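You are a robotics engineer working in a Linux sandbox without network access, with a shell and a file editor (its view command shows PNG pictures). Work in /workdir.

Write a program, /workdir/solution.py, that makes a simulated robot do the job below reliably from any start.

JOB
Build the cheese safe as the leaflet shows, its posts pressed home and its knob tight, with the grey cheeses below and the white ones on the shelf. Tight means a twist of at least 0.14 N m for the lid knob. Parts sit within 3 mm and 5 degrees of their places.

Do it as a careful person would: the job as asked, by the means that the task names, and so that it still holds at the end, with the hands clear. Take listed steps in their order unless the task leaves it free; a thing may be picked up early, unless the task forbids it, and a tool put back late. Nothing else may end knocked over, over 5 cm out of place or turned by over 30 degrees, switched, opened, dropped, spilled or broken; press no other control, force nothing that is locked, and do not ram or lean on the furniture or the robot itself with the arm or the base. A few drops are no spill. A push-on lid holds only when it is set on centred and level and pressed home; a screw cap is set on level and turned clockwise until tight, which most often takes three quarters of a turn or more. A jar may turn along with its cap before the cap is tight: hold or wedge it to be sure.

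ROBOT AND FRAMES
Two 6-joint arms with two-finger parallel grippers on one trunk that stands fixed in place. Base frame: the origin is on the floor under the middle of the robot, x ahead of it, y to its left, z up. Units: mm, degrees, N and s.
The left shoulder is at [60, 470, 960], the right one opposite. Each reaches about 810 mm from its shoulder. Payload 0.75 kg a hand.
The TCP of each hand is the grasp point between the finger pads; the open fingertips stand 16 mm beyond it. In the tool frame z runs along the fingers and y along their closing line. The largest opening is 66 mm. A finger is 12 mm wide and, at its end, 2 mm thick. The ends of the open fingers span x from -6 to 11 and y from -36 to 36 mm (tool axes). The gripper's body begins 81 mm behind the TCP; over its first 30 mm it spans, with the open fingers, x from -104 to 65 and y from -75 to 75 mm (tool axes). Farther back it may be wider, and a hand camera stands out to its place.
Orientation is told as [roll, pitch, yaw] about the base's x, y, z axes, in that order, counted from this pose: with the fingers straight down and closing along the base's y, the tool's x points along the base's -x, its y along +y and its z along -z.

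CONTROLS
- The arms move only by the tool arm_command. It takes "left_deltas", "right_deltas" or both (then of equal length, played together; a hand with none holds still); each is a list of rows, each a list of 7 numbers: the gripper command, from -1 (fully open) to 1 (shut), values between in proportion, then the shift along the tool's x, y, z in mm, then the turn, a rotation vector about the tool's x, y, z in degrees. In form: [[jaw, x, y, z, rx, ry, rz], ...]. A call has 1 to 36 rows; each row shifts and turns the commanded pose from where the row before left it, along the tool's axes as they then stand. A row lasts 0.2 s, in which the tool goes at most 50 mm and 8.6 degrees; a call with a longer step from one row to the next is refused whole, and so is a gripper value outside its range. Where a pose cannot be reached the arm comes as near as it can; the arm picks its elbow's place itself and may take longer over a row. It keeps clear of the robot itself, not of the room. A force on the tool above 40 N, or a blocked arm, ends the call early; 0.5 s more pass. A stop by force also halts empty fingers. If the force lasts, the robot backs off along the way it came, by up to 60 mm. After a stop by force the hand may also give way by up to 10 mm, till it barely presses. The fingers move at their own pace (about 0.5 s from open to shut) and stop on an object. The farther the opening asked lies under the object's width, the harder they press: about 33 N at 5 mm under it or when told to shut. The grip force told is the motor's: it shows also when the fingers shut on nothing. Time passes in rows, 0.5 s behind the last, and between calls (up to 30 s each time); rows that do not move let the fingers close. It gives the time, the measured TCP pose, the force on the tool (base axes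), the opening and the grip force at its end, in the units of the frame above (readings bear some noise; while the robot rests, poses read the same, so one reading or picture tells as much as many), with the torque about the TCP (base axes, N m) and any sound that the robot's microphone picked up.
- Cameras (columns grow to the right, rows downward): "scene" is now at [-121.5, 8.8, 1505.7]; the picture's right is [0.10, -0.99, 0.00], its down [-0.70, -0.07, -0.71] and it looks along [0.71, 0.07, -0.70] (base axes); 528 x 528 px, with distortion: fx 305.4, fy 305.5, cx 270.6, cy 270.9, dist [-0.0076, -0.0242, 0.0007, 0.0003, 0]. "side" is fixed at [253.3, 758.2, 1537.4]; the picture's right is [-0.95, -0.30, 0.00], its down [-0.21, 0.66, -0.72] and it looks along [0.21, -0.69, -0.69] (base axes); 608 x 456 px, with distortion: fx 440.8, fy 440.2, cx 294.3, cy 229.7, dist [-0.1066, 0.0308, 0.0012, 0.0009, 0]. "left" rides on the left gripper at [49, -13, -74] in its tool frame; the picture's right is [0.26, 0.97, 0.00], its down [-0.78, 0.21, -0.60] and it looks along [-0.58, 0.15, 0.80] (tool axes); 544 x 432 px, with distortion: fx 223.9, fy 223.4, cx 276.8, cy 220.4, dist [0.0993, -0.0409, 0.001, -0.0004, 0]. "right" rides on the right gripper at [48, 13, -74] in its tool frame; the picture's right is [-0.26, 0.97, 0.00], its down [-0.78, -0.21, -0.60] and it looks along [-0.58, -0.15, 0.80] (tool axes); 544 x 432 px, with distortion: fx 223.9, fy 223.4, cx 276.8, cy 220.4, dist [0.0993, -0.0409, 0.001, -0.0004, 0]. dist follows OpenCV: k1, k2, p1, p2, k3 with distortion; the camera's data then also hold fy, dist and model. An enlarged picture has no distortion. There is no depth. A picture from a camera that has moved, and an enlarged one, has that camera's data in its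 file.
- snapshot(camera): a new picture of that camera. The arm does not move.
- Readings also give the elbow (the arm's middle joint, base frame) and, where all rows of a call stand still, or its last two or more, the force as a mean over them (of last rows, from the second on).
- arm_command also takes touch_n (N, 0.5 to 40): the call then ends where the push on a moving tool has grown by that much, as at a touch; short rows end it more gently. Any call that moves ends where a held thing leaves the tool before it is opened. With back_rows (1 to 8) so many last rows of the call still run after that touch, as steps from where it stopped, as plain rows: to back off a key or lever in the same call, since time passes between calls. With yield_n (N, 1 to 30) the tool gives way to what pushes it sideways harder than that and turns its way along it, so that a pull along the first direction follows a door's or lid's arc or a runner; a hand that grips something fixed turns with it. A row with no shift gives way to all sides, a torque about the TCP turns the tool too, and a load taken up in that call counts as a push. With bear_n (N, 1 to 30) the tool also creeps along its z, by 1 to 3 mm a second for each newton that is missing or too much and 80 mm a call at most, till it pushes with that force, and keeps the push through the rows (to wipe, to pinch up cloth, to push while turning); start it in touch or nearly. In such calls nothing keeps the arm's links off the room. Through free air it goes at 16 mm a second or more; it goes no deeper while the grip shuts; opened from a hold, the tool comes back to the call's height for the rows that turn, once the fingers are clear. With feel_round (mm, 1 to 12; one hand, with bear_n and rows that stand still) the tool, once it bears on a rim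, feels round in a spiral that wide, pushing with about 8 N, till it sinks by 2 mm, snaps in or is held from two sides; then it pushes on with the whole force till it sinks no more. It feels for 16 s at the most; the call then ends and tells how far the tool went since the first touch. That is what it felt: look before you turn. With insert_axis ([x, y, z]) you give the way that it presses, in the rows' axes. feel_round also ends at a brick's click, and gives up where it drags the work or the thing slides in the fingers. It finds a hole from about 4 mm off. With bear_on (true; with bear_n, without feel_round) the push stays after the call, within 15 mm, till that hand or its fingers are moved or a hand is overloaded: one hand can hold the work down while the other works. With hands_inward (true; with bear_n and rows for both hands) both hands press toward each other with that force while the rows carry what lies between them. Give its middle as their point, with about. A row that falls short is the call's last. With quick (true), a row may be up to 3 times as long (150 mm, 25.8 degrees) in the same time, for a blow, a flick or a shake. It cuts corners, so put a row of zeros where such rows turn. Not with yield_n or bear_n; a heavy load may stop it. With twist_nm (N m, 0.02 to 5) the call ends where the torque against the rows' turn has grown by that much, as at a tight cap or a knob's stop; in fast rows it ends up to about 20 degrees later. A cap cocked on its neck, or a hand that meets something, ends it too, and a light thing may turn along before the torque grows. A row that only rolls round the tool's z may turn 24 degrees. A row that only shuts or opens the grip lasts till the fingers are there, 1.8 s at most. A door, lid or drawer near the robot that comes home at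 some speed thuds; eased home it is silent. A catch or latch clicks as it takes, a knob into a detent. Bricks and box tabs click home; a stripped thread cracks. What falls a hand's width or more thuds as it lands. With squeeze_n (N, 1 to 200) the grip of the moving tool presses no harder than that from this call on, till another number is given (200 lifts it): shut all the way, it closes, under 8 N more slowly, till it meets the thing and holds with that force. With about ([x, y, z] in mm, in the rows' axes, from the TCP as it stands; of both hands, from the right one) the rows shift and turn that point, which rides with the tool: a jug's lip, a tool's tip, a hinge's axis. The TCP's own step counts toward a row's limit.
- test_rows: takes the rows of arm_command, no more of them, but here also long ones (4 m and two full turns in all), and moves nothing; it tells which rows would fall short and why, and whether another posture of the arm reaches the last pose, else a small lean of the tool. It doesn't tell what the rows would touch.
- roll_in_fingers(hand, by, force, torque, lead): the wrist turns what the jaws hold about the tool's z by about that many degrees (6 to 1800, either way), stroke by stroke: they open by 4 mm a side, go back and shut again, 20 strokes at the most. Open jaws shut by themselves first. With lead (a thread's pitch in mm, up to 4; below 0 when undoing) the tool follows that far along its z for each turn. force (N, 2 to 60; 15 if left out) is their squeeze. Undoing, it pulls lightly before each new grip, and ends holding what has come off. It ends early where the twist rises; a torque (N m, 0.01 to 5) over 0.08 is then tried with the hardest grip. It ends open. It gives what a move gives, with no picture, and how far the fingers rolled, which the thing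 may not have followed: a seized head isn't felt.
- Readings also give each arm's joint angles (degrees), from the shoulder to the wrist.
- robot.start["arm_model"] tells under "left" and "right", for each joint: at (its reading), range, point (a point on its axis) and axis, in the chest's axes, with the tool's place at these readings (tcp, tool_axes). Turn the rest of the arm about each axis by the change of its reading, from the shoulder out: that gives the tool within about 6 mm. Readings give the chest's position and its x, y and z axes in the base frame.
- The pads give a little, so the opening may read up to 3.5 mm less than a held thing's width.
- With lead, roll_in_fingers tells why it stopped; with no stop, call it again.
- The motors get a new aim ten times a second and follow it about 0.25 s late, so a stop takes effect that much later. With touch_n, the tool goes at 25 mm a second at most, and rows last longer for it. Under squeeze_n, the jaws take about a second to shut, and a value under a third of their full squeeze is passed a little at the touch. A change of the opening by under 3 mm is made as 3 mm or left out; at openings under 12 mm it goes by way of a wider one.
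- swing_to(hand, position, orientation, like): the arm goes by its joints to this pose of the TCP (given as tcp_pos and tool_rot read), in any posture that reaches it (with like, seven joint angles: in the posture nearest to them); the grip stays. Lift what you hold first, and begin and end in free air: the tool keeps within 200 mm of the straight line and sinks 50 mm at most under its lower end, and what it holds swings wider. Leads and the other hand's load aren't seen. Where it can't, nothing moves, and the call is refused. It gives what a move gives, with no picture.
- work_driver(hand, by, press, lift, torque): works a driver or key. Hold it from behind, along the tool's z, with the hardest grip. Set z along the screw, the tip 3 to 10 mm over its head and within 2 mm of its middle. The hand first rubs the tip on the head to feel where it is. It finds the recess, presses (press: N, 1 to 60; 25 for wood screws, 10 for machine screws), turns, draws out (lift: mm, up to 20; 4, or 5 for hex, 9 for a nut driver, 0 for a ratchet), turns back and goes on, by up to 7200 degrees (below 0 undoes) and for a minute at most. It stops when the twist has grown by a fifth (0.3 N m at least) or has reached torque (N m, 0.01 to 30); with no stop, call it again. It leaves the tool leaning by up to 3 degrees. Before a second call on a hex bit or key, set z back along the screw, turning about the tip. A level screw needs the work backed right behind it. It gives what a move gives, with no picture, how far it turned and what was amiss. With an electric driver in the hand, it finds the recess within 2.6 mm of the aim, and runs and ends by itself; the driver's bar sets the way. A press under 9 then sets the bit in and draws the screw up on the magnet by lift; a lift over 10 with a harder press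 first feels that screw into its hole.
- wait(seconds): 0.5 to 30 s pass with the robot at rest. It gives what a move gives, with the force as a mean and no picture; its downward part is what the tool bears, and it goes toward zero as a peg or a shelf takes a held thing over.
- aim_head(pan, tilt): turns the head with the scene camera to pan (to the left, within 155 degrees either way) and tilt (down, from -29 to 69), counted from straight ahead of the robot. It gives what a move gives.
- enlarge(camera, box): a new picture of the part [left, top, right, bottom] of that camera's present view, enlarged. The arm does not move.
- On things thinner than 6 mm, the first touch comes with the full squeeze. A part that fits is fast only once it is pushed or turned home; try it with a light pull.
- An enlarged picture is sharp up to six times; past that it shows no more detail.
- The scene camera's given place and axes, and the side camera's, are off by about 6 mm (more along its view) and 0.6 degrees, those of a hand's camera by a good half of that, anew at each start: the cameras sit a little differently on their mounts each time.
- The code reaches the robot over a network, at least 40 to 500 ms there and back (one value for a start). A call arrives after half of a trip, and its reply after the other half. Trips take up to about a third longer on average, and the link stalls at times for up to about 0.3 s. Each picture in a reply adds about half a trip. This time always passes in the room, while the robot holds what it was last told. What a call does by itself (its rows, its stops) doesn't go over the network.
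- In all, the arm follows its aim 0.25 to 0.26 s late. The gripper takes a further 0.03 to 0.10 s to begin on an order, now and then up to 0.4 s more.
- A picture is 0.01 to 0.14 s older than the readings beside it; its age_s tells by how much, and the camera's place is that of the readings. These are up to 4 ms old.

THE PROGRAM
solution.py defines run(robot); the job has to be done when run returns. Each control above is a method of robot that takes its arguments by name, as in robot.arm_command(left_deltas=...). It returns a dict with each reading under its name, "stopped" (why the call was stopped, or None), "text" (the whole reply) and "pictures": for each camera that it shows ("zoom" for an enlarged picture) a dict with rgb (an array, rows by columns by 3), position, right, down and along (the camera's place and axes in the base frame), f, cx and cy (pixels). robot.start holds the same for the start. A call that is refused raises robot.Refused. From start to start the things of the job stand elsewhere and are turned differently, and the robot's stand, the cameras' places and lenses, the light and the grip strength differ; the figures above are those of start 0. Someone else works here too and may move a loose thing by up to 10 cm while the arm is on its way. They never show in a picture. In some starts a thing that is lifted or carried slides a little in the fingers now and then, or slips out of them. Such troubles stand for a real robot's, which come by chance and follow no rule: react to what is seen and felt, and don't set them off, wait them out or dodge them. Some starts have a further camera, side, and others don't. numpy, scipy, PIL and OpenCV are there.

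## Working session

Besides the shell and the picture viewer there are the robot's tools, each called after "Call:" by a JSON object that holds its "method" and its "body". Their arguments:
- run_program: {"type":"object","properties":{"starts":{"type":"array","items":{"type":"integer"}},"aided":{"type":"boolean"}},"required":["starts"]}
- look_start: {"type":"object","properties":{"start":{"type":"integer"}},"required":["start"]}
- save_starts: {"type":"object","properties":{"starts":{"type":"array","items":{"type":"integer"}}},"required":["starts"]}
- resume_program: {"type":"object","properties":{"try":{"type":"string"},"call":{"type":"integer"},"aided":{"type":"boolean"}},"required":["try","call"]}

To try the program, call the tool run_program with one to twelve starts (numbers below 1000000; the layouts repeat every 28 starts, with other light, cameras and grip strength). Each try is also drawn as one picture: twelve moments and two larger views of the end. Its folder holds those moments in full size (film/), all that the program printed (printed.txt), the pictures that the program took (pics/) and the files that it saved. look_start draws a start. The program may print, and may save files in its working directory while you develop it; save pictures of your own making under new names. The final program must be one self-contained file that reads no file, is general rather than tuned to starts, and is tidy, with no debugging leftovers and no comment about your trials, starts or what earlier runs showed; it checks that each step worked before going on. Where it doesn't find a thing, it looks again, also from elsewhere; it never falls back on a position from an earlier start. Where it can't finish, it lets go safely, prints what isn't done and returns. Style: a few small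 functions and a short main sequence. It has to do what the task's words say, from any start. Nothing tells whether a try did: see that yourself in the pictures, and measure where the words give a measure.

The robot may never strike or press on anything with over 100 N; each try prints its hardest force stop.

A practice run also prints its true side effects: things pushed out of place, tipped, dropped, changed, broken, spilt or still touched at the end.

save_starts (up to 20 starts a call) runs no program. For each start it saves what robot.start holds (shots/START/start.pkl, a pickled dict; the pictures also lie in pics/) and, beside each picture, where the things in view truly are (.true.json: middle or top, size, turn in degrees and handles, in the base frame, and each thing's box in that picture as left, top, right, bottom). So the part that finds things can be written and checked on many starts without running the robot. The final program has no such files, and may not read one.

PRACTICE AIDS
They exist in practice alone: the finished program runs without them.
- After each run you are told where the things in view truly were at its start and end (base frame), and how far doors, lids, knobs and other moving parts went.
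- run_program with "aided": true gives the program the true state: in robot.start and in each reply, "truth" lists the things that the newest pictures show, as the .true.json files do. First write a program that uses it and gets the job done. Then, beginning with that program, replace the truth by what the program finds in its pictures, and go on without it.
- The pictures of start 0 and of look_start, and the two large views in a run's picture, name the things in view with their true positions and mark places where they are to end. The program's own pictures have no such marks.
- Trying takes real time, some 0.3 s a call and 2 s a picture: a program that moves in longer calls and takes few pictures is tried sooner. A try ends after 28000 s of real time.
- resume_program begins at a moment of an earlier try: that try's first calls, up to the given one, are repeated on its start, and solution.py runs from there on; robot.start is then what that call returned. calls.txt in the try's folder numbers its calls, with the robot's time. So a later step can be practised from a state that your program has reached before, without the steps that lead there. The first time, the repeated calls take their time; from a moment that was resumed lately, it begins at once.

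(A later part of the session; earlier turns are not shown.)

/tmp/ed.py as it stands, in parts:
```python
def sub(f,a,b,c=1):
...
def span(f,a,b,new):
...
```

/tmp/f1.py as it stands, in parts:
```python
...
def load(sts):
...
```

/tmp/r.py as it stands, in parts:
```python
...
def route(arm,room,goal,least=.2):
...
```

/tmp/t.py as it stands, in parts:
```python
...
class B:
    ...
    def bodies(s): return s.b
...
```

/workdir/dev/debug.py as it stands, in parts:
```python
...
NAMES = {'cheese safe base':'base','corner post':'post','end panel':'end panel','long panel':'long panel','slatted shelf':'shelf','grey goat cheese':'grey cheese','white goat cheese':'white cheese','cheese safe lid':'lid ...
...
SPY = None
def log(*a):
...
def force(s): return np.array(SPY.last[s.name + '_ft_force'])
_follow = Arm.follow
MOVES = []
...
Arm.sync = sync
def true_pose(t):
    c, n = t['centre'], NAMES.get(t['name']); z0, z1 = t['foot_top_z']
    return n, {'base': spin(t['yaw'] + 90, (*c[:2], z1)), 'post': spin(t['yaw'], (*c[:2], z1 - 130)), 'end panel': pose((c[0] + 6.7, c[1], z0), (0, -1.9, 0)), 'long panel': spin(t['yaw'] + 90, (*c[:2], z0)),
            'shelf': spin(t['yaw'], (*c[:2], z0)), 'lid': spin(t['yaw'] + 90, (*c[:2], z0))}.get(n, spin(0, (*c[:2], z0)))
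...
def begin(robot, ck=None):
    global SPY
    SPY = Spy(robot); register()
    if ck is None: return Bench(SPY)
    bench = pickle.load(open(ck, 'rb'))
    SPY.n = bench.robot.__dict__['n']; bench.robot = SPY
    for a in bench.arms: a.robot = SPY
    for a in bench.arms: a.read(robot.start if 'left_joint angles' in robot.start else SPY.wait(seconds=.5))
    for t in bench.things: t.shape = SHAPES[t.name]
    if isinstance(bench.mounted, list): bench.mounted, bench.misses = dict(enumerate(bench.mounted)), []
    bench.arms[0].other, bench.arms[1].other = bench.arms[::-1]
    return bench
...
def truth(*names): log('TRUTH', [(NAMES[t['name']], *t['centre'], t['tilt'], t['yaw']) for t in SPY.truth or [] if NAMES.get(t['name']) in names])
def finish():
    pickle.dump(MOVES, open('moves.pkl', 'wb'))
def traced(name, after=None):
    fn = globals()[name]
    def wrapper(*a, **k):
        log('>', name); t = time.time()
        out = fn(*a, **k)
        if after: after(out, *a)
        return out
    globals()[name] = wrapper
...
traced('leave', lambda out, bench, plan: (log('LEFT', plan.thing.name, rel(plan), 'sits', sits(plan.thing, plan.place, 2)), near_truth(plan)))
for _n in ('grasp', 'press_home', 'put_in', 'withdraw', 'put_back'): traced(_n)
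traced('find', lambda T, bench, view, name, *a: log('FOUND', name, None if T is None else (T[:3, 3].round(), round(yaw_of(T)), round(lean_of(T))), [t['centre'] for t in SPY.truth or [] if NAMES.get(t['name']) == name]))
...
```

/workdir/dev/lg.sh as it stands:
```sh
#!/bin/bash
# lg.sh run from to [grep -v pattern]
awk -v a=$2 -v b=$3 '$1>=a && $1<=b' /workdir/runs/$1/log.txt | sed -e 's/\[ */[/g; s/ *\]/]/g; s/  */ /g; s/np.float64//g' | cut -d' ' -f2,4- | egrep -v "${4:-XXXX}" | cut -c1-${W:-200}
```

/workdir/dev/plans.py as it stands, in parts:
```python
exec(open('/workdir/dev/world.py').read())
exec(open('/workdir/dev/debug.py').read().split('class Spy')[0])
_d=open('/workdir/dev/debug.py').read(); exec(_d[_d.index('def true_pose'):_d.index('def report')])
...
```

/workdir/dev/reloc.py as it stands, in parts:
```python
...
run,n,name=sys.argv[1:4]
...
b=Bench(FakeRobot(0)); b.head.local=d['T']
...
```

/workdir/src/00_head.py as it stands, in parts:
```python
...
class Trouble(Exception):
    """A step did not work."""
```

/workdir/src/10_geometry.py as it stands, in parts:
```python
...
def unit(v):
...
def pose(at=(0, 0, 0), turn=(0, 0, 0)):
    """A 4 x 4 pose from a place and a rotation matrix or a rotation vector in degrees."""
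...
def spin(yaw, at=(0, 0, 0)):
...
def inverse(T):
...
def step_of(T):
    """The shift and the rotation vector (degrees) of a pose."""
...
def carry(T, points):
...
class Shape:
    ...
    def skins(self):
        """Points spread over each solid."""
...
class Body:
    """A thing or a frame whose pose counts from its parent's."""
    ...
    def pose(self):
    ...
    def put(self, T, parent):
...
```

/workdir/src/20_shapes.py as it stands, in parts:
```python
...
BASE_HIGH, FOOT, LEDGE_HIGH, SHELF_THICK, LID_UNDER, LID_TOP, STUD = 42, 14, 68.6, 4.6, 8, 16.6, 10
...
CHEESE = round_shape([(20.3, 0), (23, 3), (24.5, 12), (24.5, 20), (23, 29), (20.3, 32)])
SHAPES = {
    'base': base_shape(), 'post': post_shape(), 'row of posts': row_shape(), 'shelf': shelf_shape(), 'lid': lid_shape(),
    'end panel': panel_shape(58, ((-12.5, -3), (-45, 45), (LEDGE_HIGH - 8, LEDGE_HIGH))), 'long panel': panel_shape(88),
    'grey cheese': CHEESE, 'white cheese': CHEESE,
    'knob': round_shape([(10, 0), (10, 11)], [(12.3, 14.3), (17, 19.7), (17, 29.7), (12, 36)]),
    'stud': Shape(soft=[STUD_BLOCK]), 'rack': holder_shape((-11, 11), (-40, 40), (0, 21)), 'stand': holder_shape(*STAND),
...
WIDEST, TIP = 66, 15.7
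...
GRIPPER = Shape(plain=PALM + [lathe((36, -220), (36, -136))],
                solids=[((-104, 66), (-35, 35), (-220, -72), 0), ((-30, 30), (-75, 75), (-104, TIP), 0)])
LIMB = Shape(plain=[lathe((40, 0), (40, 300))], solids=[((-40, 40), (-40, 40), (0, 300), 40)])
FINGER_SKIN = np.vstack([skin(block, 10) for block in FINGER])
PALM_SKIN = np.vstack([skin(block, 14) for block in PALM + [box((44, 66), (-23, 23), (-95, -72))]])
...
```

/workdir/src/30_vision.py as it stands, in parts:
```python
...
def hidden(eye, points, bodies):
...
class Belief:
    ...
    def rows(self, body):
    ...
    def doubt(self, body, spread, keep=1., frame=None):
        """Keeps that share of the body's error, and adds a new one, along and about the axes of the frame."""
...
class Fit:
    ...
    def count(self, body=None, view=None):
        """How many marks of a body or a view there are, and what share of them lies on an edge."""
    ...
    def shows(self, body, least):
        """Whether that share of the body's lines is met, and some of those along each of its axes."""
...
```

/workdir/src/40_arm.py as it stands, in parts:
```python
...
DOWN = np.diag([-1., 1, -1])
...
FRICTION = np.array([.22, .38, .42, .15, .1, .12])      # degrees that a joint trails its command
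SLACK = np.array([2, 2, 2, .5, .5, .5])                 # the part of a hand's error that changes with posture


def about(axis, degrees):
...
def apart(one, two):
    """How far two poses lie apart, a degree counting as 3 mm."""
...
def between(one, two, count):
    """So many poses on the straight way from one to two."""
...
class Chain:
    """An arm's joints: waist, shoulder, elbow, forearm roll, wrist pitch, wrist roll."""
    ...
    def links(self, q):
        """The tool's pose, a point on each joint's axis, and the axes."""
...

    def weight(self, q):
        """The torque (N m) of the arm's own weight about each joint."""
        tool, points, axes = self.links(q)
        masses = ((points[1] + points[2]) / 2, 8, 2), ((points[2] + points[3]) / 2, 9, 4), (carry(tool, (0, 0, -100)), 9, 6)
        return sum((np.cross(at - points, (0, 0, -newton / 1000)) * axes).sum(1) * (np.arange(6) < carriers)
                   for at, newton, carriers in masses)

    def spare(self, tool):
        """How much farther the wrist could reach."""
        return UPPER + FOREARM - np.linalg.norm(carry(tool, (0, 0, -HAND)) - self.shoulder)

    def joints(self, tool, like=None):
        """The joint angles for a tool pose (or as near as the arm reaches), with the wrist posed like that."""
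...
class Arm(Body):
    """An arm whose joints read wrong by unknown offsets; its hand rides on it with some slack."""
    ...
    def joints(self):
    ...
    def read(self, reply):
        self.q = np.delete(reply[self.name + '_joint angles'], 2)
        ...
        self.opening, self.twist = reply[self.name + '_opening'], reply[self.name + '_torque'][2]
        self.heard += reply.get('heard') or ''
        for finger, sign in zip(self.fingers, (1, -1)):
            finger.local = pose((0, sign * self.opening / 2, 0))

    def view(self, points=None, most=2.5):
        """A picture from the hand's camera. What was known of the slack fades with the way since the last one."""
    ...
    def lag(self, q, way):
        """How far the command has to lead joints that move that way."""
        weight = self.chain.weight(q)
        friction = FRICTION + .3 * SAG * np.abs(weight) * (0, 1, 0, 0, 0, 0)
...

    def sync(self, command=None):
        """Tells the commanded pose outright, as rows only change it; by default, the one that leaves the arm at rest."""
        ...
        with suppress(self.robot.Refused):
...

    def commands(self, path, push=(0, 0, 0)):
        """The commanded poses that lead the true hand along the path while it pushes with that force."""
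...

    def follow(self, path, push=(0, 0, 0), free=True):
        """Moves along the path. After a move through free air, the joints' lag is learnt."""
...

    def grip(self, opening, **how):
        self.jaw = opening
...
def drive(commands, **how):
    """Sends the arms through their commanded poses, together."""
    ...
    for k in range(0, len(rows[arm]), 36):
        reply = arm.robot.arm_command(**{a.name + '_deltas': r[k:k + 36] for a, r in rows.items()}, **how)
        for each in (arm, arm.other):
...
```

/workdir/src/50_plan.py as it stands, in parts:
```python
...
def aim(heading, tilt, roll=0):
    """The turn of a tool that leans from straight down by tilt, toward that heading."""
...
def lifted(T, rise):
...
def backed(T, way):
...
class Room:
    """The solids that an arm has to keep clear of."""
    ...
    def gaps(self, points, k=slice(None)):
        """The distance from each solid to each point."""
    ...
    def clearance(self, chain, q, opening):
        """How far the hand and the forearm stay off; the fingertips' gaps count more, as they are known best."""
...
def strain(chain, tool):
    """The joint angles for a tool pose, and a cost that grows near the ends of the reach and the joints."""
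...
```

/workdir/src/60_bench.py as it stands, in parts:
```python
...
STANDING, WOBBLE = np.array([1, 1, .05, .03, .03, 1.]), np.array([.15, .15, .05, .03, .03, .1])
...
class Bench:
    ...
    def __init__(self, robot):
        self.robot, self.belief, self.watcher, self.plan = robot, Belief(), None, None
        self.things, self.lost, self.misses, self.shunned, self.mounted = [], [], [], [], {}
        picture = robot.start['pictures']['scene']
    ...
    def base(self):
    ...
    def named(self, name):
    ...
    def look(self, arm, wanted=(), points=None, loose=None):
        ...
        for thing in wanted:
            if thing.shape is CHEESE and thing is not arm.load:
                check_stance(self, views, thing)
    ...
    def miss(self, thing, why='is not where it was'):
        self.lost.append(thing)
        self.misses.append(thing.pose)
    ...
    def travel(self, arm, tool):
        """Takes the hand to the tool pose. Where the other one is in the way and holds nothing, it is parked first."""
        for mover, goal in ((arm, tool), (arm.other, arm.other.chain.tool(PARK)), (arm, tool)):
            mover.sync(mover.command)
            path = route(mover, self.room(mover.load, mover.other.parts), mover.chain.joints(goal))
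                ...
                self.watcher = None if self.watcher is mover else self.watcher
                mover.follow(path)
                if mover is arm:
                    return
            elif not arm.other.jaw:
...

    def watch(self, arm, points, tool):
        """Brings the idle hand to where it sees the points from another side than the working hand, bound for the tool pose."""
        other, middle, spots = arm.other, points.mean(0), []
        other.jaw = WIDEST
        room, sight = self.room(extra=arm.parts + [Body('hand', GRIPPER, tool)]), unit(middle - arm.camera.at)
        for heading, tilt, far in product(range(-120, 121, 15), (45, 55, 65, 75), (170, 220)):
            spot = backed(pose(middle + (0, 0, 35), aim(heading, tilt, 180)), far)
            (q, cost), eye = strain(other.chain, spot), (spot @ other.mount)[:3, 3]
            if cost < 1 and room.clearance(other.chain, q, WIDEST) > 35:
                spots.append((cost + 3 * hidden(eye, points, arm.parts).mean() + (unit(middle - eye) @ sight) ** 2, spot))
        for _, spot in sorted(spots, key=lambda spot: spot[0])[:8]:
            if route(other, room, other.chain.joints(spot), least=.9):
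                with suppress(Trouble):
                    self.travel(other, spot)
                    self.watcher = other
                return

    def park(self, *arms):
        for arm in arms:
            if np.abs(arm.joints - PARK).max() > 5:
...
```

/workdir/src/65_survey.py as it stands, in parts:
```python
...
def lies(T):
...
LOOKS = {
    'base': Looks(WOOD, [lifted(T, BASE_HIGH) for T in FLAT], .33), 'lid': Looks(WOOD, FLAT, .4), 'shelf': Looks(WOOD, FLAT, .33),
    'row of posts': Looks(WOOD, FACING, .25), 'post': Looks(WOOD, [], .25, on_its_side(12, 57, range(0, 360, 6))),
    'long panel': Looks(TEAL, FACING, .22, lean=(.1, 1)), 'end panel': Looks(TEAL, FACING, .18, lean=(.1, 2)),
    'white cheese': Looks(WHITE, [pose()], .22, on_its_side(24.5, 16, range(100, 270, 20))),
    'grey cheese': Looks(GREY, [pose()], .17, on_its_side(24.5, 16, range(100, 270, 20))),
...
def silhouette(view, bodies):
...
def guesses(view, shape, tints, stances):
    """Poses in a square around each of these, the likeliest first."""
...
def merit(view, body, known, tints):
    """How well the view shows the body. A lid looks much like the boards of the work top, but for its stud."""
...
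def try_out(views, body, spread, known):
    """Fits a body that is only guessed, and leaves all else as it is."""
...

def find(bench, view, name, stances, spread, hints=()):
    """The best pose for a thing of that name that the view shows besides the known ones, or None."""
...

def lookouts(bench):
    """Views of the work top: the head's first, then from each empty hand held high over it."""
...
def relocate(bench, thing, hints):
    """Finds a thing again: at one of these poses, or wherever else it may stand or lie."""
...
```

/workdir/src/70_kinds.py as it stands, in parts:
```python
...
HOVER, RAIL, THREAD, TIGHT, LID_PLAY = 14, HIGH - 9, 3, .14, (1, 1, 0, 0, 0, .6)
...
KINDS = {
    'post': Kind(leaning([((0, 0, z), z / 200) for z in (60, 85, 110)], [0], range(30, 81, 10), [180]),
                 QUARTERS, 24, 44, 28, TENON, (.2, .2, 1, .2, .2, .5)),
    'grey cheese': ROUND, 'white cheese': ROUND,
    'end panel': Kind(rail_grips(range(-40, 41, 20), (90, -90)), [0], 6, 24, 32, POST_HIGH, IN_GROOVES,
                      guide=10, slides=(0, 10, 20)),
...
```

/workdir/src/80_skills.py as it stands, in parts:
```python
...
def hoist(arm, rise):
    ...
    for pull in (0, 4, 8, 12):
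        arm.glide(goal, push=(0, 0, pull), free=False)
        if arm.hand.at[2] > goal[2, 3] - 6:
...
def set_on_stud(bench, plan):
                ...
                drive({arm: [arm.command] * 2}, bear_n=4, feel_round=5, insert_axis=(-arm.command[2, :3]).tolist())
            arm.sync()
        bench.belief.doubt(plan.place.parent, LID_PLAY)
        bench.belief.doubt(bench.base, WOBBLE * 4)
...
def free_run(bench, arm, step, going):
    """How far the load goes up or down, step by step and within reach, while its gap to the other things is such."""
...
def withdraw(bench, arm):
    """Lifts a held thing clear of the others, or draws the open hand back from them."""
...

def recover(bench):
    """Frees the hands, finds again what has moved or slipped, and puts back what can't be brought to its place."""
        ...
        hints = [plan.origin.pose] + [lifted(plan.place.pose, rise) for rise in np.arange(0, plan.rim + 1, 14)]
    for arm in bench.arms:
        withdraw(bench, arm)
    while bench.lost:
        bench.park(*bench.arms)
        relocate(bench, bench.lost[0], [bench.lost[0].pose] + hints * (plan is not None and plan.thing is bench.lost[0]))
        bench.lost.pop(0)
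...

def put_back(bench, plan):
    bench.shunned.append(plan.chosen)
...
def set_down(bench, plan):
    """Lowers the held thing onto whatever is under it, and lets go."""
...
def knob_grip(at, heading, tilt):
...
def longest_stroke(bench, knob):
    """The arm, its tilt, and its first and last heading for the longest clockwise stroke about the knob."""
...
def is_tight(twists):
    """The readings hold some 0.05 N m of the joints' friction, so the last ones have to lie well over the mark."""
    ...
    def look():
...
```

```bash
cd /workdir && cat > /tmp/c.py <<'E'
import sys,pickle,glob,numpy as np
sys.path.insert(0,'/workdir/dev')
from ck import *
np.set_printoptions(precision=1,suppress=True,linewidth=220)
chs=[Chain((60,470,960)),Chain((60,-470,960))]
def parts(ch,T):
    q=ch.joints(T); _,points,axes=ch.links(q); ways=unit(np.diff(points[1:4],axis=0))
    return [Body('hand',GRIPPER,T)]+[Body('limb',LIMB,pose(at,np.c_[np.cross(axes[1],w),axes[1],w])) for at,w in zip(points[1:],ways)]
def gap(Tl,Tr):
    room=Room(parts(chs[0],Tl)); q=chs[1].joints(Tr)
    tool,(_,_,elbow,wrist,*_),_=chs[1].links(q)
    fingers=np.vstack([(FINGER_SKIN+(0,33,0))*(1,s,1) for s in (1,-1)])
    limb=np.vstack([np.linspace(carry(tool,(0,0,-150)),wrist,3),np.linspace(wrist,elbow,10)])
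    return room.gaps(carry(tool,fingers)).min(),room.gaps(carry(tool,PALM_SKIN)).min(),room.gaps(limb).min()-36
res=[]
for r in sorted(glob.glob('/workdir/runs/028_*')):
    best=[]
    for f in sorted(glob.glob(r+'/views/*.pkl'))[::3]:
        d=pickle.load(open(f,'rb')); H=[T for n,T,p in d['bodies'] if n=='hand']
        if np.linalg.norm(H[0][:3,3]-H[1][:3,3])<420: g=gap(*H); best.append((round(min(g)),f[-8:-4],np.array(g)))
    best.sort(key=lambda b:b[0]); print(r[-3:],[b[:2] for b in best[:40:6]], 'median',np.median([b[0] for b in best]))
    if r.endswith('130'):
        d=pickle.load(open(r+'/views/0388.pkl','rb')); H=[T for n,T,p in d['bodies'] if n=='hand']; print(gap(*H),step_of(inverse(H[0])@H[1]), H[0][:3,3],H[1][:3,3],H[1][:3,2])
E
python3 /tmp/c.py
```

```text
112 [(26, '0474'), (40, '0267'), (62, '0726'), (76, '0121'), (89, '0054'), (97, '0731'), (104, '0341')] median 126.0
113 [(42, '0245'), (65, '0324'), (82, '0048'), (108, '0363'), (111, '0100'), (115, '0464'), (117, '0433')] median 122.0
115 [(34, '0320'), (77, '0107'), (83, '0055'), (99, '0736'), (109, '0412'), (111, '0281'), (113, '0274')] median 118.5
117 [(37, '0337'), (79, '0758'), (85, '0131'), (91, '0071'), (93, '0729'), (100, '0716'), (102, '0428')] median 124.0
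118 [(40, '0284'), (70, '0489'), (72, '0482'), (83, '0075'), (86, '0135'), (96, '0584'), (98, '0574')] median 119.0
130 [(14, '0381'), (67, '0344'), (89, '0058'), (103, '0110'), (124, '0214'), (168, '0285'), (197, '0182')] median 103.0
(np.float64(14.670996590003163), np.float64(90.50852461902568), np.float64(146.11263220706422)) [  29.9   95.5 -258.8   41.2   31.7 -153.6] [523.7 159.5 846.3] [ 352.3   59.4 1040.2] [ 0.8  0.5 -0.4]
131 [(67, '0381'), (69, '0370'), (78, '0517'), (93, '0070'), (98, '0086'), (108, '0130'), (114, '0452')] median 115.0
132 [(34, '0693'), (53, '0688'), (60, '0669'), (79, '0888'), (84, '0131'), (89, '0058'), (93, '0084')] median 126.0
134 [(40, '0304'), (58, '0544'), (61, '0162'), (80, '0056'), (81, '0068'), (82, '0072'), (92, '0609')] median 128.0
138 [(38, '0597'), (52, '0582'), (60, '0561'), (76, '0136'), (82, '0050'), (86, '0987'), (93, '0085')] median 116.5
```

```bash
cd /workdir && W=210 dev/lg.sh 028_start138 708 740 "sync" | cut -c1-200 | head -40; ls runs/028_start138/ov | awk '$1>="0710" && $1<="0735"' | tr '\n' ' '; cat dev/reloc.py | head -40
```

```text
709 move r 21 at [412.3 -688.4 1136.5] err [1.64 0.72 1.37] [-0.32 -0.2 0.11] F [2.4 -1.5 1.1] op 65.7 
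709 > grasp
711 move l 2 at [530.9 6.2 994.1] err [0.1 -1.5 4.91] [-0.38 -0.58 0.04] F [3.1 -2.2 -0.7] op 63.9 
712 fit ['l221'] lid:19/0.95 shelf:99/0.78 post:99/0.78 post:94/0.85 long :16/0.62 end p:86/0.78 | | chi 1
712 fit ['l221'] white:44/0.98 | | chi 0
713 move l 4 at [533.1 0.3 957.8] err [-0.42 -0.47 2.28] [-0.17 -0.28 -0.2] F [0.2 0.3 0.9] op 63.9 
714 fit ['l221'] lid:23/0.87 shelf:211/0.71 post:66/0.79 post:96/0.92 end p:66/0.71 | | chi 2
714 fit ['l221'] white:52/0.87 | white(0.7,0.0) | chi 0
715 move l 4 at [535.7 -6.6 918.9] err [-1.25 0.5 -3.08] [0.25 0.26 0.03] F [-1.5 1.8 0.2] op 63.9 
716 move l 1 at [536.2 -7.5 923.7] err [-0.68 -0.38 1.75] [0.08 -0.04 -0.12] F [0.7 -0.8 -1.3] op 63.9 
717 move l 1 at [537.6 -7.1 922.7] err [0.68 -0.02 0.67] [-0.1 0.07 0.03] F [-0.3 -0.6 1.] op 63.9 
718 fit ['l221'] base:20/1.00 lid:26/0.92 shelf:220/0.58 post:54/0.96 end p:60/0.85 white:44/0.70 | | chi 3
718 TROUBLE the white cheese lies otherwise than it seemed @ check_stance<look<grasp<take<mount
718 > withdraw
720 move l 5 at [524. 25.9 956.8] err [0.34 -1.8 3.14] [-0.44 -0.15 0.14] F [3.2 -2.1 -1.3] op 63.9 {'free': False}
720 > withdraw
720 > choose
720 TROUBLE the white cheese is out of reach @ miss<choose<mount
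720 > withdraw
722 move l 6 at [516.8 39. 1023.9] err [-1.09 -1.54 -0.01] [-0.3 -0.17 -0.08] F [0.1 -0.2 -0.8] op 63.9 {'free': False}
722 > withdraw
725 move l 31 at [411.9 688.7 1138.6] err [1.28 -0.43 3.4] [0.17 -0.13 -0.4] F [2.3 1.7 1.1] op 63.9 
729 > find
729 fit ['s917'] | | chi 0
729 fit ['s917'] | | chi 0
729 FOUND white cheese (array([537., -7., 899.]), 0, 0) [[538.0, -13.0, 915.0], [520.0, 294.0, 800.0]]
729 fit ['s917'] white:29/0.83 | white(0.6,0.0) | chi 0
729 STATE offs [-0.24 0.14 0.11 -1.24 1.68 -2.45] [-0.7 -0.17 0.28 2.84 -0.73 -1.07] cam [2.03 -0.39 3.23 -0.06 -0.03 0.19] [-1.96 1.15 6.13 -0.46 0.26 0.06] eye [2.19 1.18 -0.68 -0.31 -0.38 -0.08] ta
729 CHECKPOINT 11 call 729
729 STEP 12 white cheese
729 > choose
729 PLAN white cheese left final cost 4.4 grip [2.31 0. 22.56] tilt 12 roll 0 head -1 -77 spare 152 17 slide 0
729 > grasp
731 move l 25 at [514.2 297.8 881.9] err [-1.62 -1.03 0.94] [-0.08 -0.02 0.05] F [-0.3 0.6 1.7] op 63.9 
732 fit ['l221'] base:35/0.86 post:16/0.94 long :125/0.94 | hand(0.9,0.3) | chi 1
732 fit ['l221'] white:49/1.00 | white(0.7,0.0) | chi 1
733 move l 4 at [518. 298.2 842.9] err [0.72 -0.45 -1.02] [-0.09 -0.19 -0.12] F [-0.1 -0.4 1.3] op 63.9 
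734 fit ['l221'] base:11/0.82 long :110/0.87 | | chi 1
734 fit ['l221'] white:60/1.00 | | chi 0
735 move l 3 at [519.3 299.6 806.] err [-0.1 0.72 -0.42] [0.07 0.08 -0.2] F [-0.5 -0.2 0.2] op 63.9 
0712.jpg 0714.jpg 0718.jpg 0728.jpg 0732.jpg 0734.jpg exec(open('/workdir/dev/ck.py').read())
_m=merit; REC=[]
def merit(view,body,*a):
    o=_m(view,body,*a); REC.append((round(float(o),2),body.centre.round().tolist(),round(lean_of(body.pose)))); return o
run,n,name=sys.argv[1:4]
d=pickle.load(open(f'/workdir/runs/{run}/pano/{n}.pkl','rb')); d['rgb']=cv2.imdecode(d['rgb'],1)[...,::-1].copy()
b=Bench(FakeRobot(0)); b.head.local=d['T']
for a in b.arms: a.stand_at(a.chain.tool(PARK))
b.table.local=pose((0,0,d['bodies'][0][1][2,3]-BASE_HIGH))
for nm,T,p in d['bodies']: b.add(nm,inverse(b.table.pose)@T,b.table)
tr=[np.array(x['centre']) for x in d['truth'] if NAMES.get(x['name'])==name]
print('truth',tr,[t.centre.round() for t in b.named(name)])
th=b.named(name)[int(sys.argv[4])]; b.lost=[th]
v=View(d,b.eye); lookouts=lambda bench: iter([v]); t=time.time()
hints=[th.pose] if 'panel' not in name else [b.base.pose@pose((65*s,0,z)) for s in (1,-1) for z in range(0,131,14)]
relocate(b,th,hints); print(th.centre.round(),th.parent.name,sorted(REC,reverse=True)[:5],'%.0fs'%(time.time()-t))
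```

```bash
cd /workdir && cat dev/ed.py && cat > /tmp/e1.py <<'E'
import sys; sys.path.insert(0,'/workdir/dev')
from ed import *
A='40_arm'
sub(A,'''SLACK = np.array([2, 2, 2, .5, .5, .5])                 # the part of a hand's error that changes with posture
''','''SLACK = np.array([2, 2, 2, .5, .5, .5])                 # the part of a hand's error that changes with posture
WEIGHTS = {'lid': 5, 'long panel': 1}
''')
span(A,'    def weight(self, q):','    def spare(self, tool):','''    def weight(self, q, load):
        """The torque (N m) of the arm's own weight and its load about each joint."""
        tool, points, axes = self.links(q)
        masses = [((points[1] + points[2]) / 2, 8, 2), ((points[2] + points[3]) / 2, 9, 4),
                  (carry(tool, (0, 0, -100)), 9, 6), (tool[:3, 3], load, 6)]
        return sum((np.cross(at - points, (0, 0, -newton / 1000)) * axes).sum(1) * (np.arange(6) < carriers)
                   for at, newton, carriers in masses)

''')
sub(A,'weight = self.chain.weight(q)','weight = self.chain.weight(q, WEIGHTS.get(self.load and self.load.name, 0))')
span(A,'    def sync(self, command=None):','    def commands(self, path','''    def learn_lag(self, gain):
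        """After a move through free air, notes by how much the joints have missed their aims."""
        miss = self.chain.joints(self.command, self.q) - self.q - self.lag(self.q, self.way)
        self.trim[self.way.astype(int), np.arange(6)] += gain * np.clip(miss, -.4, .4) * (self.moved > .1)

    def swing(self, command):
        """Tells the commanded pose outright, where rows only change it. Returns the reply, or None if refused."""
        angles = Rotation.from_matrix(command[:3, :3] @ DOWN).as_euler('xyz', degrees=True)
        with suppress(self.robot.Refused):
            reply = self.robot.swing_to(hand=self.name, position=command[:3, 3].tolist(), orientation=angles.tolist(),
                                        like=np.insert(self.q, 2, 0).tolist())
            self.command = command
            self.read(reply)
            return reply

    def rest(self):
        """Commands the pose that leaves the arm at rest where it is."""
        self.command = self.chain.tool(self.q)
        self.swing(self.chain.tool(self.q + self.lag(self.q, 0 * self.way)))

    def heed(self, reply):
        """Reads the reply to a move; after one that was cut short, both arms are set at rest."""
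        for arm in (self, self.other):
            arm.read(reply)
        if reply['stopped'] or 'out of reach' in reply['text']:
            for arm in (self, self.other):
                arm.rest()
            raise Trouble(reply['stopped'] or 'the arm fell short')

''')
sub(A,"        self.heard += reply.get('heard') or ''\n","")
sub(A,'''        for arm in (self, self.other):
            arm.read(reply)
        if reply''','''        for arm in (self, self.other):
            arm.read(reply)
        self.heard += reply.get('heard') or ''
        if reply''')
span(A,'    def follow(self, path','    def grip(self, opening','''    def follow(self, path, push=(0, 0, 0)):
        drive({self: self.commands(path, push)})

    def line_to(self, goal, gap):
        return between(self.hand.pose, goal, int(apart(self.hand.pose, goal) / gap) + 1)

    def glide(self, goal, push=(0, 0, 0)):
        self.follow(self.line_to(goal, 12), push)

    def inch(self, goal, push=(0, 0, 0)):
        """Goes slowly to the goal. The last of the way is swung, which is steadier than rows."""
        path = self.line_to(goal, 4)[:-2]
        if path:
            self.follow(path, push)
        for command in self.commands([goal], push):
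            reply = self.swing(command)
            if reply is None:
                drive({self: [command]})
            else:
                self.heed(reply)

    def settle(self, goal, point=(0, 0, 0), within=.7, upright=.8):
        """Goes to the goal, and corrects till that point of the tool is there; a miss in height counts less."""
        for _ in range(4):
            self.inch(goal)
            self.learn_lag(.45)
            miss = np.linalg.norm((carry(self.hand.pose, point) - carry(goal, point)) * (1, 1, upright))
            if miss < within:
                break
        return miss

''')
s=open(f'/workdir/src/{A}.py').read()
s=s[:s.index("        reply = arm.robot.arm_command(")]+'''        arm.heed(arm.robot.arm_command(**{a.name + '_deltas': r[k:k + 36] for a, r in rows.items()}, **how))
'''
open(f'/workdir/src/{A}.py','w').write(s)

B='60_bench'
sub(B,"self.things, self.lost, self.misses, self.shunned, self.mounted = [], [], [], [], {}","self.things, self.misses, self.shunned, self.lost, self.mounted = [], [], [], {}, {}")
sub(B,"self.lost.append(thing)","self.lost[thing] = [thing.pose]")
sub(B,"if thing.shape is CHEESE and thing is not arm.load:","if thing.shape is CHEESE and np.linalg.norm(thing.centre - arm.hand.at) > 35:")
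sub(B,"mover.sync(mover.command)","mover.swing(mover.command)")
sub(B,"                mover.follow(path)\n","                mover.follow(path)\n                mover.learn_lag(.2)\n")
span(B,'    def watch(self, arm, points, tool):','    def park(self','''    def watch(self, arm, points, tool):
        """Brings the idle hand to where it sees the points from another side than the one that works with this tool pose."""
        other, middle, spots = arm.other, points.mean(0), []
        other.jaw, working = WIDEST, arm.parts + [Body('hand', GRIPPER, T) for T in (tool, backed(tool, 50))]
        room, busy, sight = self.room(extra=working), Room(working), unit(middle - arm.camera.at)
        for heading, tilt, far in product(range(-120, 121, 15), (45, 55, 65, 75), (170, 220)):
            spot = backed(pose(middle + (0, 0, 35), aim(heading, tilt, 180)), far)
            (q, cost), eye = strain(other.chain, spot), (spot @ other.mount)[:3, 3]
            if cost < 1 and busy.gaps(spot[None, :3, 3]).min() > 80 and room.clearance(other.chain, q, WIDEST) > 35:
                spots.append((cost + 3 * hidden(eye, points, arm.parts).mean() + (unit(middle - eye) @ sight) ** 2, spot))
        for _, spot in sorted(spots, key=lambda spot: spot[0])[:8]:
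            if route(other, room, other.chain.joints(spot), least=.9):
                with suppress(Trouble):
                    self.travel(other, spot)
                    self.watcher = other
                    return
                return self.park(other)

''')

S='80_skills'
s=open(f'/workdir/src/{S}.py').read()
s=s.replace(', free=False','')
open(f'/workdir/src/{S}.py','w').write(s)
sub(S,"    arm.glide(plan.tool(rise), gap=5)\n    for radius","    arm.inch(plan.tool(rise))\n    for radius")
sub(S,"arm.glide(plan.tool(-1), gap=5)","arm.inch(plan.tool(-1))")
sub(S,"            arm.sync()\n","            arm.rest()\n")
sub(S,"arm.glide(lifted(arm.hand.pose, free_run(bench, arm, -2, lambda gap: gap > 2)), gap=5)","arm.inch(lifted(arm.hand.pose, free_run(bench, arm, -2, lambda gap: gap > 2)))")
span(S,'def recover(bench):','def put_back(','''def clear_away(bench):
    """Takes the empty hands out of the way, the upper one first."""
    for arm in sorted(bench.arms, key=lambda arm: -arm.hand.at[2]):
        if not arm.load:
            with suppress(Trouble):
                withdraw(bench, arm)
                bench.park(arm)


def recover(bench):
    """Frees the hands, finds again what has moved or slipped, and puts back what can't be brought to its place."""
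    plan = bench.plan
    if plan:
        plan.troubles += 1
        plan.arm.grip(0, squeeze_n=plan.kind.squeeze)
        if plan.arm.opening < .55 * plan.kind.width:
            give_up(bench, plan)
        elif plan.troubles > 4:
            set_down(bench, plan)
    clear_away(bench)
    if bench.plan:
        withdraw(bench, plan.arm)
    for thing, hints in list(bench.lost.items()):
        bench.park(*bench.arms)
        relocate(bench, thing, hints)
        del bench.lost[thing]
    if bench.plan and plan.troubles > 1:
        put_back(bench, plan)


def give_up(bench, plan):
    """The thing is no longer in the hand. It has to be found again, most likely where it came from or was bound for."""
    thing, arm = plan.thing, plan.arm
    thing.put(thing.pose, bench.table)
    arm.load = bench.plan = None
    bench.lost[thing] = [plan.origin.pose] + [lifted(plan.place.pose, rise) for rise in np.arange(0, plan.rim + 1, 14)]


''')
sub('90_main','        arm.sync()\n','        arm.rest()\n')
sub('90_main','''    for arm in bench.arms:
        with suppress(Trouble):
            withdraw(bench, arm)
            bench.park(arm)
''','''    clear_away(bench)
''')
E
python3 /tmp/e1.py && grep -n "sync\|free=\|gap=5\|\.heard" src/*.py
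```

```text
def sub(f,a,b,c=1):
    f='/workdir/'+f; s=open(f).read(); assert a in s,(f,a); open(f,'w').write(s.replace(a,b) if c==0 else s.replace(a,b,c))
def span(f,a,b,new):
    f='/workdir/'+f; s=open(f).read(); i=s.index(a); j=s.index(b,i+1) if b else len(s); open(f,'w').write(s[:i]+new+s[j:])Traceback (most recent call last):
  File "/tmp/e1.py", line 4, in <module>
    sub(A,'''SLACK = np.array([2, 2, 2, .5, .5, .5])                 # the part of a hand's error that changes with posture
    ~~~^^^^^^^^^^^^^^^^^^^^^^^^^^^^^^^^^^^^^^^^^^^^^^^^^^^^^^^^^^^^^^^^^^^^^^^^^^^^^^^^^^^^^^^^^^^^^^^^^^^^^^^^^^^^^^^^^^^^
    ''','''SLACK = np.array([2, 2, 2, .5, .5, .5])                 # the part of a hand's error that changes with posture
    ^^^^^^^^^^^^^^^^^^^^^^^^^^^^^^^^^^^^^^^^^^^^^^^^^^^^^^^^^^^^^^^^^^^^^^^^^^^^^^^^^^^^^^^^^^^^^^^^^^^^^^^^^^^^^^^^^^^^^
    WEIGHTS = {'lid': 5, 'long panel': 1}
    ^^^^^^^^^^^^^^^^^^^^^^^^^^^^^^^^^^^^^
    ''')
    ^^^^
  File "/workdir/dev/ed.py", line 2, in sub
    f='/workdir/'+f; s=open(f).read(); assert a in s,(f,a); open(f,'w').write(s.replace(a,b) if c==0 else s.replace(a,b,c))
                       ~~~~^^^
FileNotFoundError: [Errno 2] No such file or directory: '/workdir/40_arm'
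```

```bash
cd /workdir && python3 - <<'E'
s=open('/tmp/e1.py').read()
s=s.replace("A='40_arm'","A='src/40_arm.py'").replace("B='60_bench'","B='src/60_bench.py'").replace("S='80_skills'","S='src/80_skills.py'").replace("'90_main'","'src/90_main.py'")
s=s.replace("f'/workdir/src/{A}.py'","'/workdir/'+A").replace("f'/workdir/src/{S}.py'","'/workdir/'+S")
i=s.index('sub(A,"        self.heard +='); j=s.index("span(A,'    def follow(self, path'")
open('/tmp/e1.py','w').write(s[:i]+s[j:])
E
python3 /tmp/e1.py && grep -n "sync\|free=\|gap=5\|\.heard" src/*.py; sed -n '/^def knob_grip/,$p' src/80_skills.py | tail -45
```

```text
src/40_arm.py:96:        self.mount, self.jaw, self.heard = self.camera.local, WIDEST, ''
src/40_arm.py:135:        self.heard += reply.get('heard') or ''
src/80_skills.py:37:    arm.load, arm.heard, bench.plan, plan.origin.local = thing, '', plan, thing.local
src/80_skills.py:131:                if 'snap' not in arm.heard:
src/80_skills.py:134:        if 'snap' in arm.heard:


def is_tight(twists):
    """The readings hold some 0.05 N m of the joints' friction, so the last ones have to lie well over the mark."""
    return any(min(twists[-count:]) > TIGHT + margin for count, margin in ((2, .12), (4, .07), (8, .04)))


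def tighten(bench):
    """Turns the knob stroke by stroke till it is tight, and keeps the lid in the middle as it goes."""
    (knob,), (lid,), kind = bench.named('knob'), bench.named('lid'), KINDS['knob']
    arm, tilt, first, last = longest_stroke(bench, knob)
    twists = [0]

    def look():
        bench.belief.doubt(lid, LID_PLAY)
        bench.belief.doubt(knob, (0, 0, .2, 0, 0, 0))
        bench.belief.doubt(bench.base, WOBBLE * 4)
        bench.look(arm, [knob, lid], carry(lid.pose, lid.shape.bounds * (1, 1, 6) - (0, 0, 100)))

    bench.park(arm.other)
    arm.jaw = kind.opening
    bench.travel(arm, backed(knob_grip(knob.at, first, tilt), 40))
    for _ in range(int(2000 / (first - last))):
        look()
        arm.settle(knob_grip(knob.at, first, tilt), within=1.2)
        arm.grip(0, squeeze_n=kind.squeeze)
        heading, middle = first, np.r_[bench.base.at[:2], knob.at[2]]
        while heading > last and not is_tight(twists):
            heading = max(heading - (10 if max(twists[-3:]) < .11 else 2.5), last)
            arm.glide(knob_grip(middle, heading, tilt), push=(0, 0, -2))
            twists.append(arm.twist)
        if is_tight(twists):
            break
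        arm.grip(kind.opening)
        arm.follow([knob_grip(knob.at, heading, tilt) for heading in np.linspace(last, first, 10)])
    for _ in range(3):
        look()
        aside = (bench.base.at - lid.at) * (1, 1, 0)
        if np.linalg.norm(aside) < 1.5:
            break
        arm.glide(pose(aside) @ arm.hand.pose, push=1.5 * unit(aside))
    arm.grip(kind.opening)
    arm.glide(backed(arm.hand.pose, 50))
    if not is_tight(twists):
        raise Trouble('the knob does not get tight')
```

```bash
cd /workdir && cat > /tmp/e2.py <<'E'
import sys; sys.path.insert(0,'/workdir/dev')
from ed import *
S='src/80_skills.py'
span(S,'def tighten(bench):',None,'''def look_at_lid(bench, arm):
    (knob,), (lid,) = bench.named('knob'), bench.named('lid')
    bench.belief.doubt(lid, LID_PLAY)
    bench.belief.doubt(knob, (0, 0, .2, 0, 0, 0))
    bench.belief.doubt(bench.base, WOBBLE * 4)
    bench.look(arm, [knob, lid], carry(lid.pose, lid.shape.bounds * (1, 1, 6) - (0, 0, 100)))


def pinch_knob(arm, tool):
    if arm.settle(tool, within=1.2) > 3:
        raise Trouble('the hand misses the knob')
    arm.grip(0, squeeze_n=KINDS['knob'].squeeze)


def centre_lid(bench, arm, heading, tilt):
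    """The lid has some play: where the turning has left it aside, it is led back by its knob."""
    (knob,), (lid,) = bench.named('knob'), bench.named('lid')
    for _ in range(3):
        look_at_lid(bench, arm)
        aside = (bench.base.at - lid.at) * (1, 1, 0)
        if np.linalg.norm(aside) < 1.6:
            break
        pinch_knob(arm, knob_grip(knob.at, heading, tilt))
        arm.inch(knob_grip(knob.at + aside, heading, tilt), push=2 * unit(aside))
        arm.grip(KINDS['knob'].opening)
    arm.glide(backed(arm.hand.pose, 50))


def tighten(bench):
    """Turns the knob stroke by stroke till it is tight."""
    (knob,), twists = bench.named('knob'), [0]
    arm, tilt, first, last = longest_stroke(bench, knob)
    bench.park(arm.other)
    arm.jaw = KINDS['knob'].opening
    bench.travel(arm, backed(knob_grip(knob.at, first, tilt), 40))
    for _ in range(int(2000 / (first - last))):
        look_at_lid(bench, arm)
        pinch_knob(arm, knob_grip(knob.at, first, tilt))
        heading, middle = first, np.r_[bench.base.at[:2], knob.at[2]]
        while heading > last and not is_tight(twists):
            heading = max(heading - (10 if max(twists[-3:]) < .11 else 2.5), last)
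            arm.glide(knob_grip(middle, heading, tilt), push=(0, 0, -2))
            twists.append(arm.twist)
        arm.grip(KINDS['knob'].opening)
        if is_tight(twists):
            return centre_lid(bench, arm, heading, tilt)
        arm.follow([knob_grip(knob.at, heading, tilt) for heading in np.linspace(last, first, 10)])
    raise Trouble('the knob does not get tight')

''')
V='src/65_survey.py'
span(V,'def find(bench, view','def lookouts(','''def resting(guessed, name, room, most=30):
    """The first few distinct ones of the guessed poses at which the thing stands on something, and in nothing."""
    core, found = np.vstack(list(SHAPES[name].skins())), []
    for T in guessed:
        points = carry(T, core)
        foot = points[points[:, 2] < points[:, 2].min() + 3].mean(0) - np.outer((3, 7, 12), (0, 0, 1))
        rests = room.gaps(foot).min() == 0 and (room.gaps(points + (0, 0, 3)).min(0) == 0).mean() < .05
        if (rests or name == 'base') and all(apart(T, other) > 14 for other in found):
            found.append(T)
        if len(found) >= most:
            break
    return found


def find(bench, view, name, stances, spread, hints=()):
    """The best pose for a thing of that name that the view shows besides the known ones, or None.

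    At a hinted pose many matching lines will do, as the colour tells little among parts of the same colour.
    """
    shape, looks, known = SHAPES[name], LOOKS[name], bench.bodies()
    alike = [body for body in known if body.name in LOOKS and LOOKS[body.name].colour == looks.colour]
    tints, best = view.tints(looks.colour, silhouette(view, alike)), (looks.least, None)
    guessed = resting(guesses(view, shape, tints, stances), name, Room(known + [bench.table]))
    for T, hinted in [(T, False) for T in guessed] + [(T, True) for T in hints]:
        body = Body(name, shape, T)
        fit = try_out([view], body, (1.5, 1.5, 4, 1, 1, 1) if hinted else spread, known)
        if fit.shows(body, .5):
            (count, share), score = fit.count(body), merit(view, body, known, tints)
            if hinted and count > 60:
                score = max(score, looks.least + share - .7)
            against = lies(T) + sum(apart(body.pose, missed) < 40 for missed in bench.misses)
            best = max(best, (score - .04 * against, body.pose), key=lambda found: found[0])
    return best[1]


''')
D='dev/debug.py'
span(D,'_follow = Arm.follow','def true_pose','''def logged(name):
    fn = getattr(Arm, name)
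    def wrapper(s, goal, *a, **k):
        fn(s, goal, *a, **k)
        h, T = s.hand.pose, goal[-1] if name == 'follow' else goal
        log('  move' if name == 'follow' else '  inch', s.name[0], len(goal) if name == 'follow' else 0, 'at', h[:3, 3].round(1), 'err', h[:3, 3] - T[:3, 3], step_of(h @ inverse(T))[3:], 'F', force(s), 'op', s.opening, *[np.round(x, 1) for x in (*a, *k.values()) if np.any(x)])
    setattr(Arm, name, wrapper)
logged('follow'); logged('inch')
_swing = Arm.swing
def swing(s, command):
    out = _swing(s, command)
    if out is None: log('REFUSED swing')
    return out
Arm.swing = swing
_settle = Arm.settle
def settle(s, *a, **k):
    n = SPY.n; out = _settle(s, *a, **k); log('  settled %.2f' % out, SPY.n - n, 'trim', s.trim[1:, :3].round(2).tolist()); return out
Arm.settle = settle
''')
span(D,'def finish():','def traced','')
sub(D,"    if isinstance(bench.mounted, list)","    bench.lost = dict(bench.lost)\n    if isinstance(bench.mounted, list)")
sub(D,"for _n in ('grasp', 'press_home', 'put_in', 'withdraw', 'put_back'): traced(_n)","""for _n in ('grasp', 'press_home', 'put_in', 'withdraw', 'put_back', 'centre_lid'): traced(_n)
traced('look_at_lid', lambda out, bench, arm: log('LID', step_of(inverse(bench.base.pose) @ bench.named('lid')[0].pose), [(t['centre'], t['yaw']) for t in SPY.truth or [] if NAMES.get(t['name']) in ('base', 'lid')]))""")
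sub('dev/reloc.py','b.lost=[th]','b.lost={th:[]}')
E
python3 /tmp/e2.py && ./mk.sh && python3 dev/lint.py; ls runs/028_start131/pano; python3 dev/reloc.py 028_start131 0645 shelf 0; sed -n 1,60p dev/sim.py
```

```text
unused ['run']
unused attrs ['part', 'clear', 'worth']
0008.pkl
0645.pkl
0675.pkl
0705.pkl
0735.pkl
0765.pkl
0795.pkl
0825.pkl
0855.pkl
0885.pkl
0915.pkl
truth [array([522., 110., 915.])] [array([524., 115., 995.])]
# kinematic dry run of the whole job: python3 dev/sim.py layouts...
exec(open('/workdir/dev/ck.py').read())
import traceback
STAT={}
def note(k,v): STAT[k]=min(STAT.get(k,1e9),v)
def drive(commands,**how):
    for arm,goals in commands.items():
        room=B.room(arm.load,arm.other.parts)
        for T in goals:
            note('spare',arm.chain.spare(T)); arm.stand_at(T); arm.command=T
            note('lim',min((arm.q-LIMITS[:,0]).min(),(LIMITS[:,1]-arm.q).min()))
            if TRAVEL[0]:
                note('hand',room.clearance(arm.chain,arm.q,max(arm.jaw,arm.opening)))
                if arm.load: note('load',min(room.gap(carry(arm.load.pose,p)) for p in arm.load.shape.skins()))
        arm.heard+='snap'
        if arm.jaw>0: arm.opening=arm.jaw
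        elif not arm.load: arm.opening=WIDTH[0]
        arm.twist=.3 if STAT.get('n',0)>30 else 0; STAT['n']=STAT.get('n',0)+1
TRAVEL=[0];WIDTH=[0]
Arm.lag=lambda s,q,w:0*q
Arm.sync=lambda s,*a,**k:None
Bench.look=lambda *a,**k:None
Bench.match=lambda s,v,seen,*a,**k:seen
Bench.view=lambda *a,**k:None
_t=Bench.travel
def travel(s,*a):
    TRAVEL[0]=1
    try: _t(s,*a)
    finally: TRAVEL[0]=0
Bench.travel=travel
_g=grasp
def grasp(b,p):
    WIDTH[0]=p.kind.width-1; OUT.append('%s%s%s/%.0f'%(p.arm.name[0],'' if p.final else '>',('g%.0f'%p.grip[1,3] if 'panel' in p.thing.name else ''),p.cost)); PL.append(p); _g(b,p)
def trouble_init(s,*a):
    Exception.__init__(s,*a); OUT.append('!'+a[0][-14:]+'@'+'<'.join(f.name for f in traceback.extract_stack()[-3:-6:-1]))
Trouble.__init__=trouble_init
_hp=handy_pose
def handy_pose(b,h):
    T=_hp(b,h); OUT.append('[%.0f,%.0f,%.0f]'%(*(T-h)[:2,3],yaw_of(T))); return T
def relocate(b,t,h): OUT.append("reloc")
_w=Bench.watch
def watch(s,arm,*a):
    _w(s,arm,*a)
    if s.watcher is None: OUT.append('nowatch')
Bench.watch=watch
def dry(st,first=1,last=99,jig=0):
    global B,OUT,PL
    B=fake(st); OUT=[];PL=[]; t=time.time(); r=np.random.default_rng(st)
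    off=pose(r.normal(size=3)*jig*(1,1,.5))
    B.table.local=off@B.table.local
    for a in B.arms: a.command=a.hand.pose; a.twist=0
    for k,(what,step,*d) in enumerate(steps(B)):
        if k==0 or k>last: continue
        if k<first:
            if step is mount:
                th=[x for x in B.named(d[0].name) if x not in B.mounted.values()][0]; th.local,th.parent=d[0].local,d[0].parent; B.mounted[d[0]]=th; th.local=d[0].local
            else: B.base.put(handy_pose(B,d[0]),B.table)
            continue
        STAT.clear(); OUT.append('| %d'%k)
        try: persist(B,step,*d,tries=3)Traceback (most recent call last):
  File "/workdir/dev/reloc.py", line 16, in <module>
    relocate(b,th,hints); print(th.centre.round(),th.parent.name,sorted(REC,reverse=True)[:5],'%.0fs'%(time.time()-t))
    ~~~~~~~~^^^^^^^^^^^^
  File "/workdir/src/65_survey.py", line 214, in relocate
    raise Trouble(f'the {thing.name} is nowhere to be seen')
Trouble: the shelf is nowhere to be seen
```

```bash
cd /workdir && python3 - <<'E'
import sys; sys.path.insert(0,'/workdir/dev')
from ed import *
sub('src/80_skills.py',"    bench.lost[thing] = [plan.origin.pose] + [lifted(plan.place.pose, rise) for rise in np.arange(0, plan.rim + 1, 14)]",
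"    bound_for = [lifted(plan.place.pose, rise) for rise in np.arange(0, plan.rim + 1, 14)]\n    bench.lost[thing] = [thing.pose, plan.origin.pose] + bound_for")
sub('dev/reloc.py',"relocate(b,th,hints)","if name=='shelf': hints+=[b.base.pose@spin(90,(0,0,LEDGE_HIGH+z)) for z in range(0,62,14)]\nif len(sys.argv)>5: hints=hints[:1]+[b.base.pose@pose((0,0,122)),b.base.pose@pose((65,0,0)),b.base.pose@pose((-65,0,0))]\nrelocate(b,th,hints)")
sub('dev/sim.py',"Arm.sync=lambda s,*a,**k:None","Arm.swing=lambda s,*a,**k:None")
E
python3 dev/reloc.py 028_start131 0645 shelf 0; python3 dev/reloc.py 028_start131 0645 lid 0 x; python3 dev/reloc.py 028_start131 0645 'long panel' 0; timeout 400 python3 dev/sim.py 1,18,1 0 22 2>&1 | tail
```

```text
truth [array([522., 110., 915.])] [array([524., 115., 995.])]
[522. 116. 917.] base [(0.24, [520.0, 115.0, 918.0], 0), (0.23, [522.0, 116.0, 917.0], 0), (0.2, [707.0, 125.0, 806.0], 0), (0.14, [727.0, 115.0, 806.0], 0), (0.13, [709.0, 364.0, 806.0], 0)] 24s
truth [array([ 452., -109.,  797.])] [array([ 454., -104.,  801.])]
[ 456. -105.  802.] table [(0.74, [454.0, -104.0, 802.0], 0), (0.74, [454.0, -104.0, 802.0], 0), (0.74, [454.0, -104.0, 802.0], 0), (0.73, [454.0, -104.0, 802.0], 0), (0.73, [454.0, -104.0, 802.0], 0)] 14s
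truth [array([665., 380., 848.]), array([ 665., -120.,  848.])] [array([ 667., -113.,  849.]), array([663., 387., 848.])]
[ 669. -112.  849.] table [(0.63, [667.0, -113.0, 849.0], 1), (0.63, [666.0, -113.0, 849.0], 1), (0.62, [667.0, -113.0, 849.0], 1), (0.62, [667.0, -113.0, 849.0], 1), (0.62, [667.0, -113.0, 849.0], 1)] 6s
0 y0 80 [ 0. -0.  0.] | 1 l/1 | 2 r/3 | 3 l/1 | 4 r/2 | 5 [-35,0,6] l/2 r/2 | 6 l/1 | 7 l/7 | 8 lg6/1 | 9 rg-7/4 | 10 l/1 | 11 l/2 | 12 l/3 | 13 [-43,0,6] | 14 lg8/8 spare=9 | 15 rg-23/9 spare=8 | 16 r/4 | 17 r/3 | 18 25s
22 y0 -65 [-1. -1. -1.] | 1 l/2 | 2 r/1 | 3 l/2 | 4 r/1 | 5 [-43,6,-8] l/2 r/2 | 6 l/5 | 7 l>/1 r/2 | 8 lg7/3 | 9 rg-6/1 | 10 l/3 | 11 l>/1 r/3 | 12 l>/1 r/3 | 13 [-46,6,-8] | 14 rg-7/6 spare=9 | 15 lg23/8 | 16 r/2 | 17 r/1 | 18 38s
```

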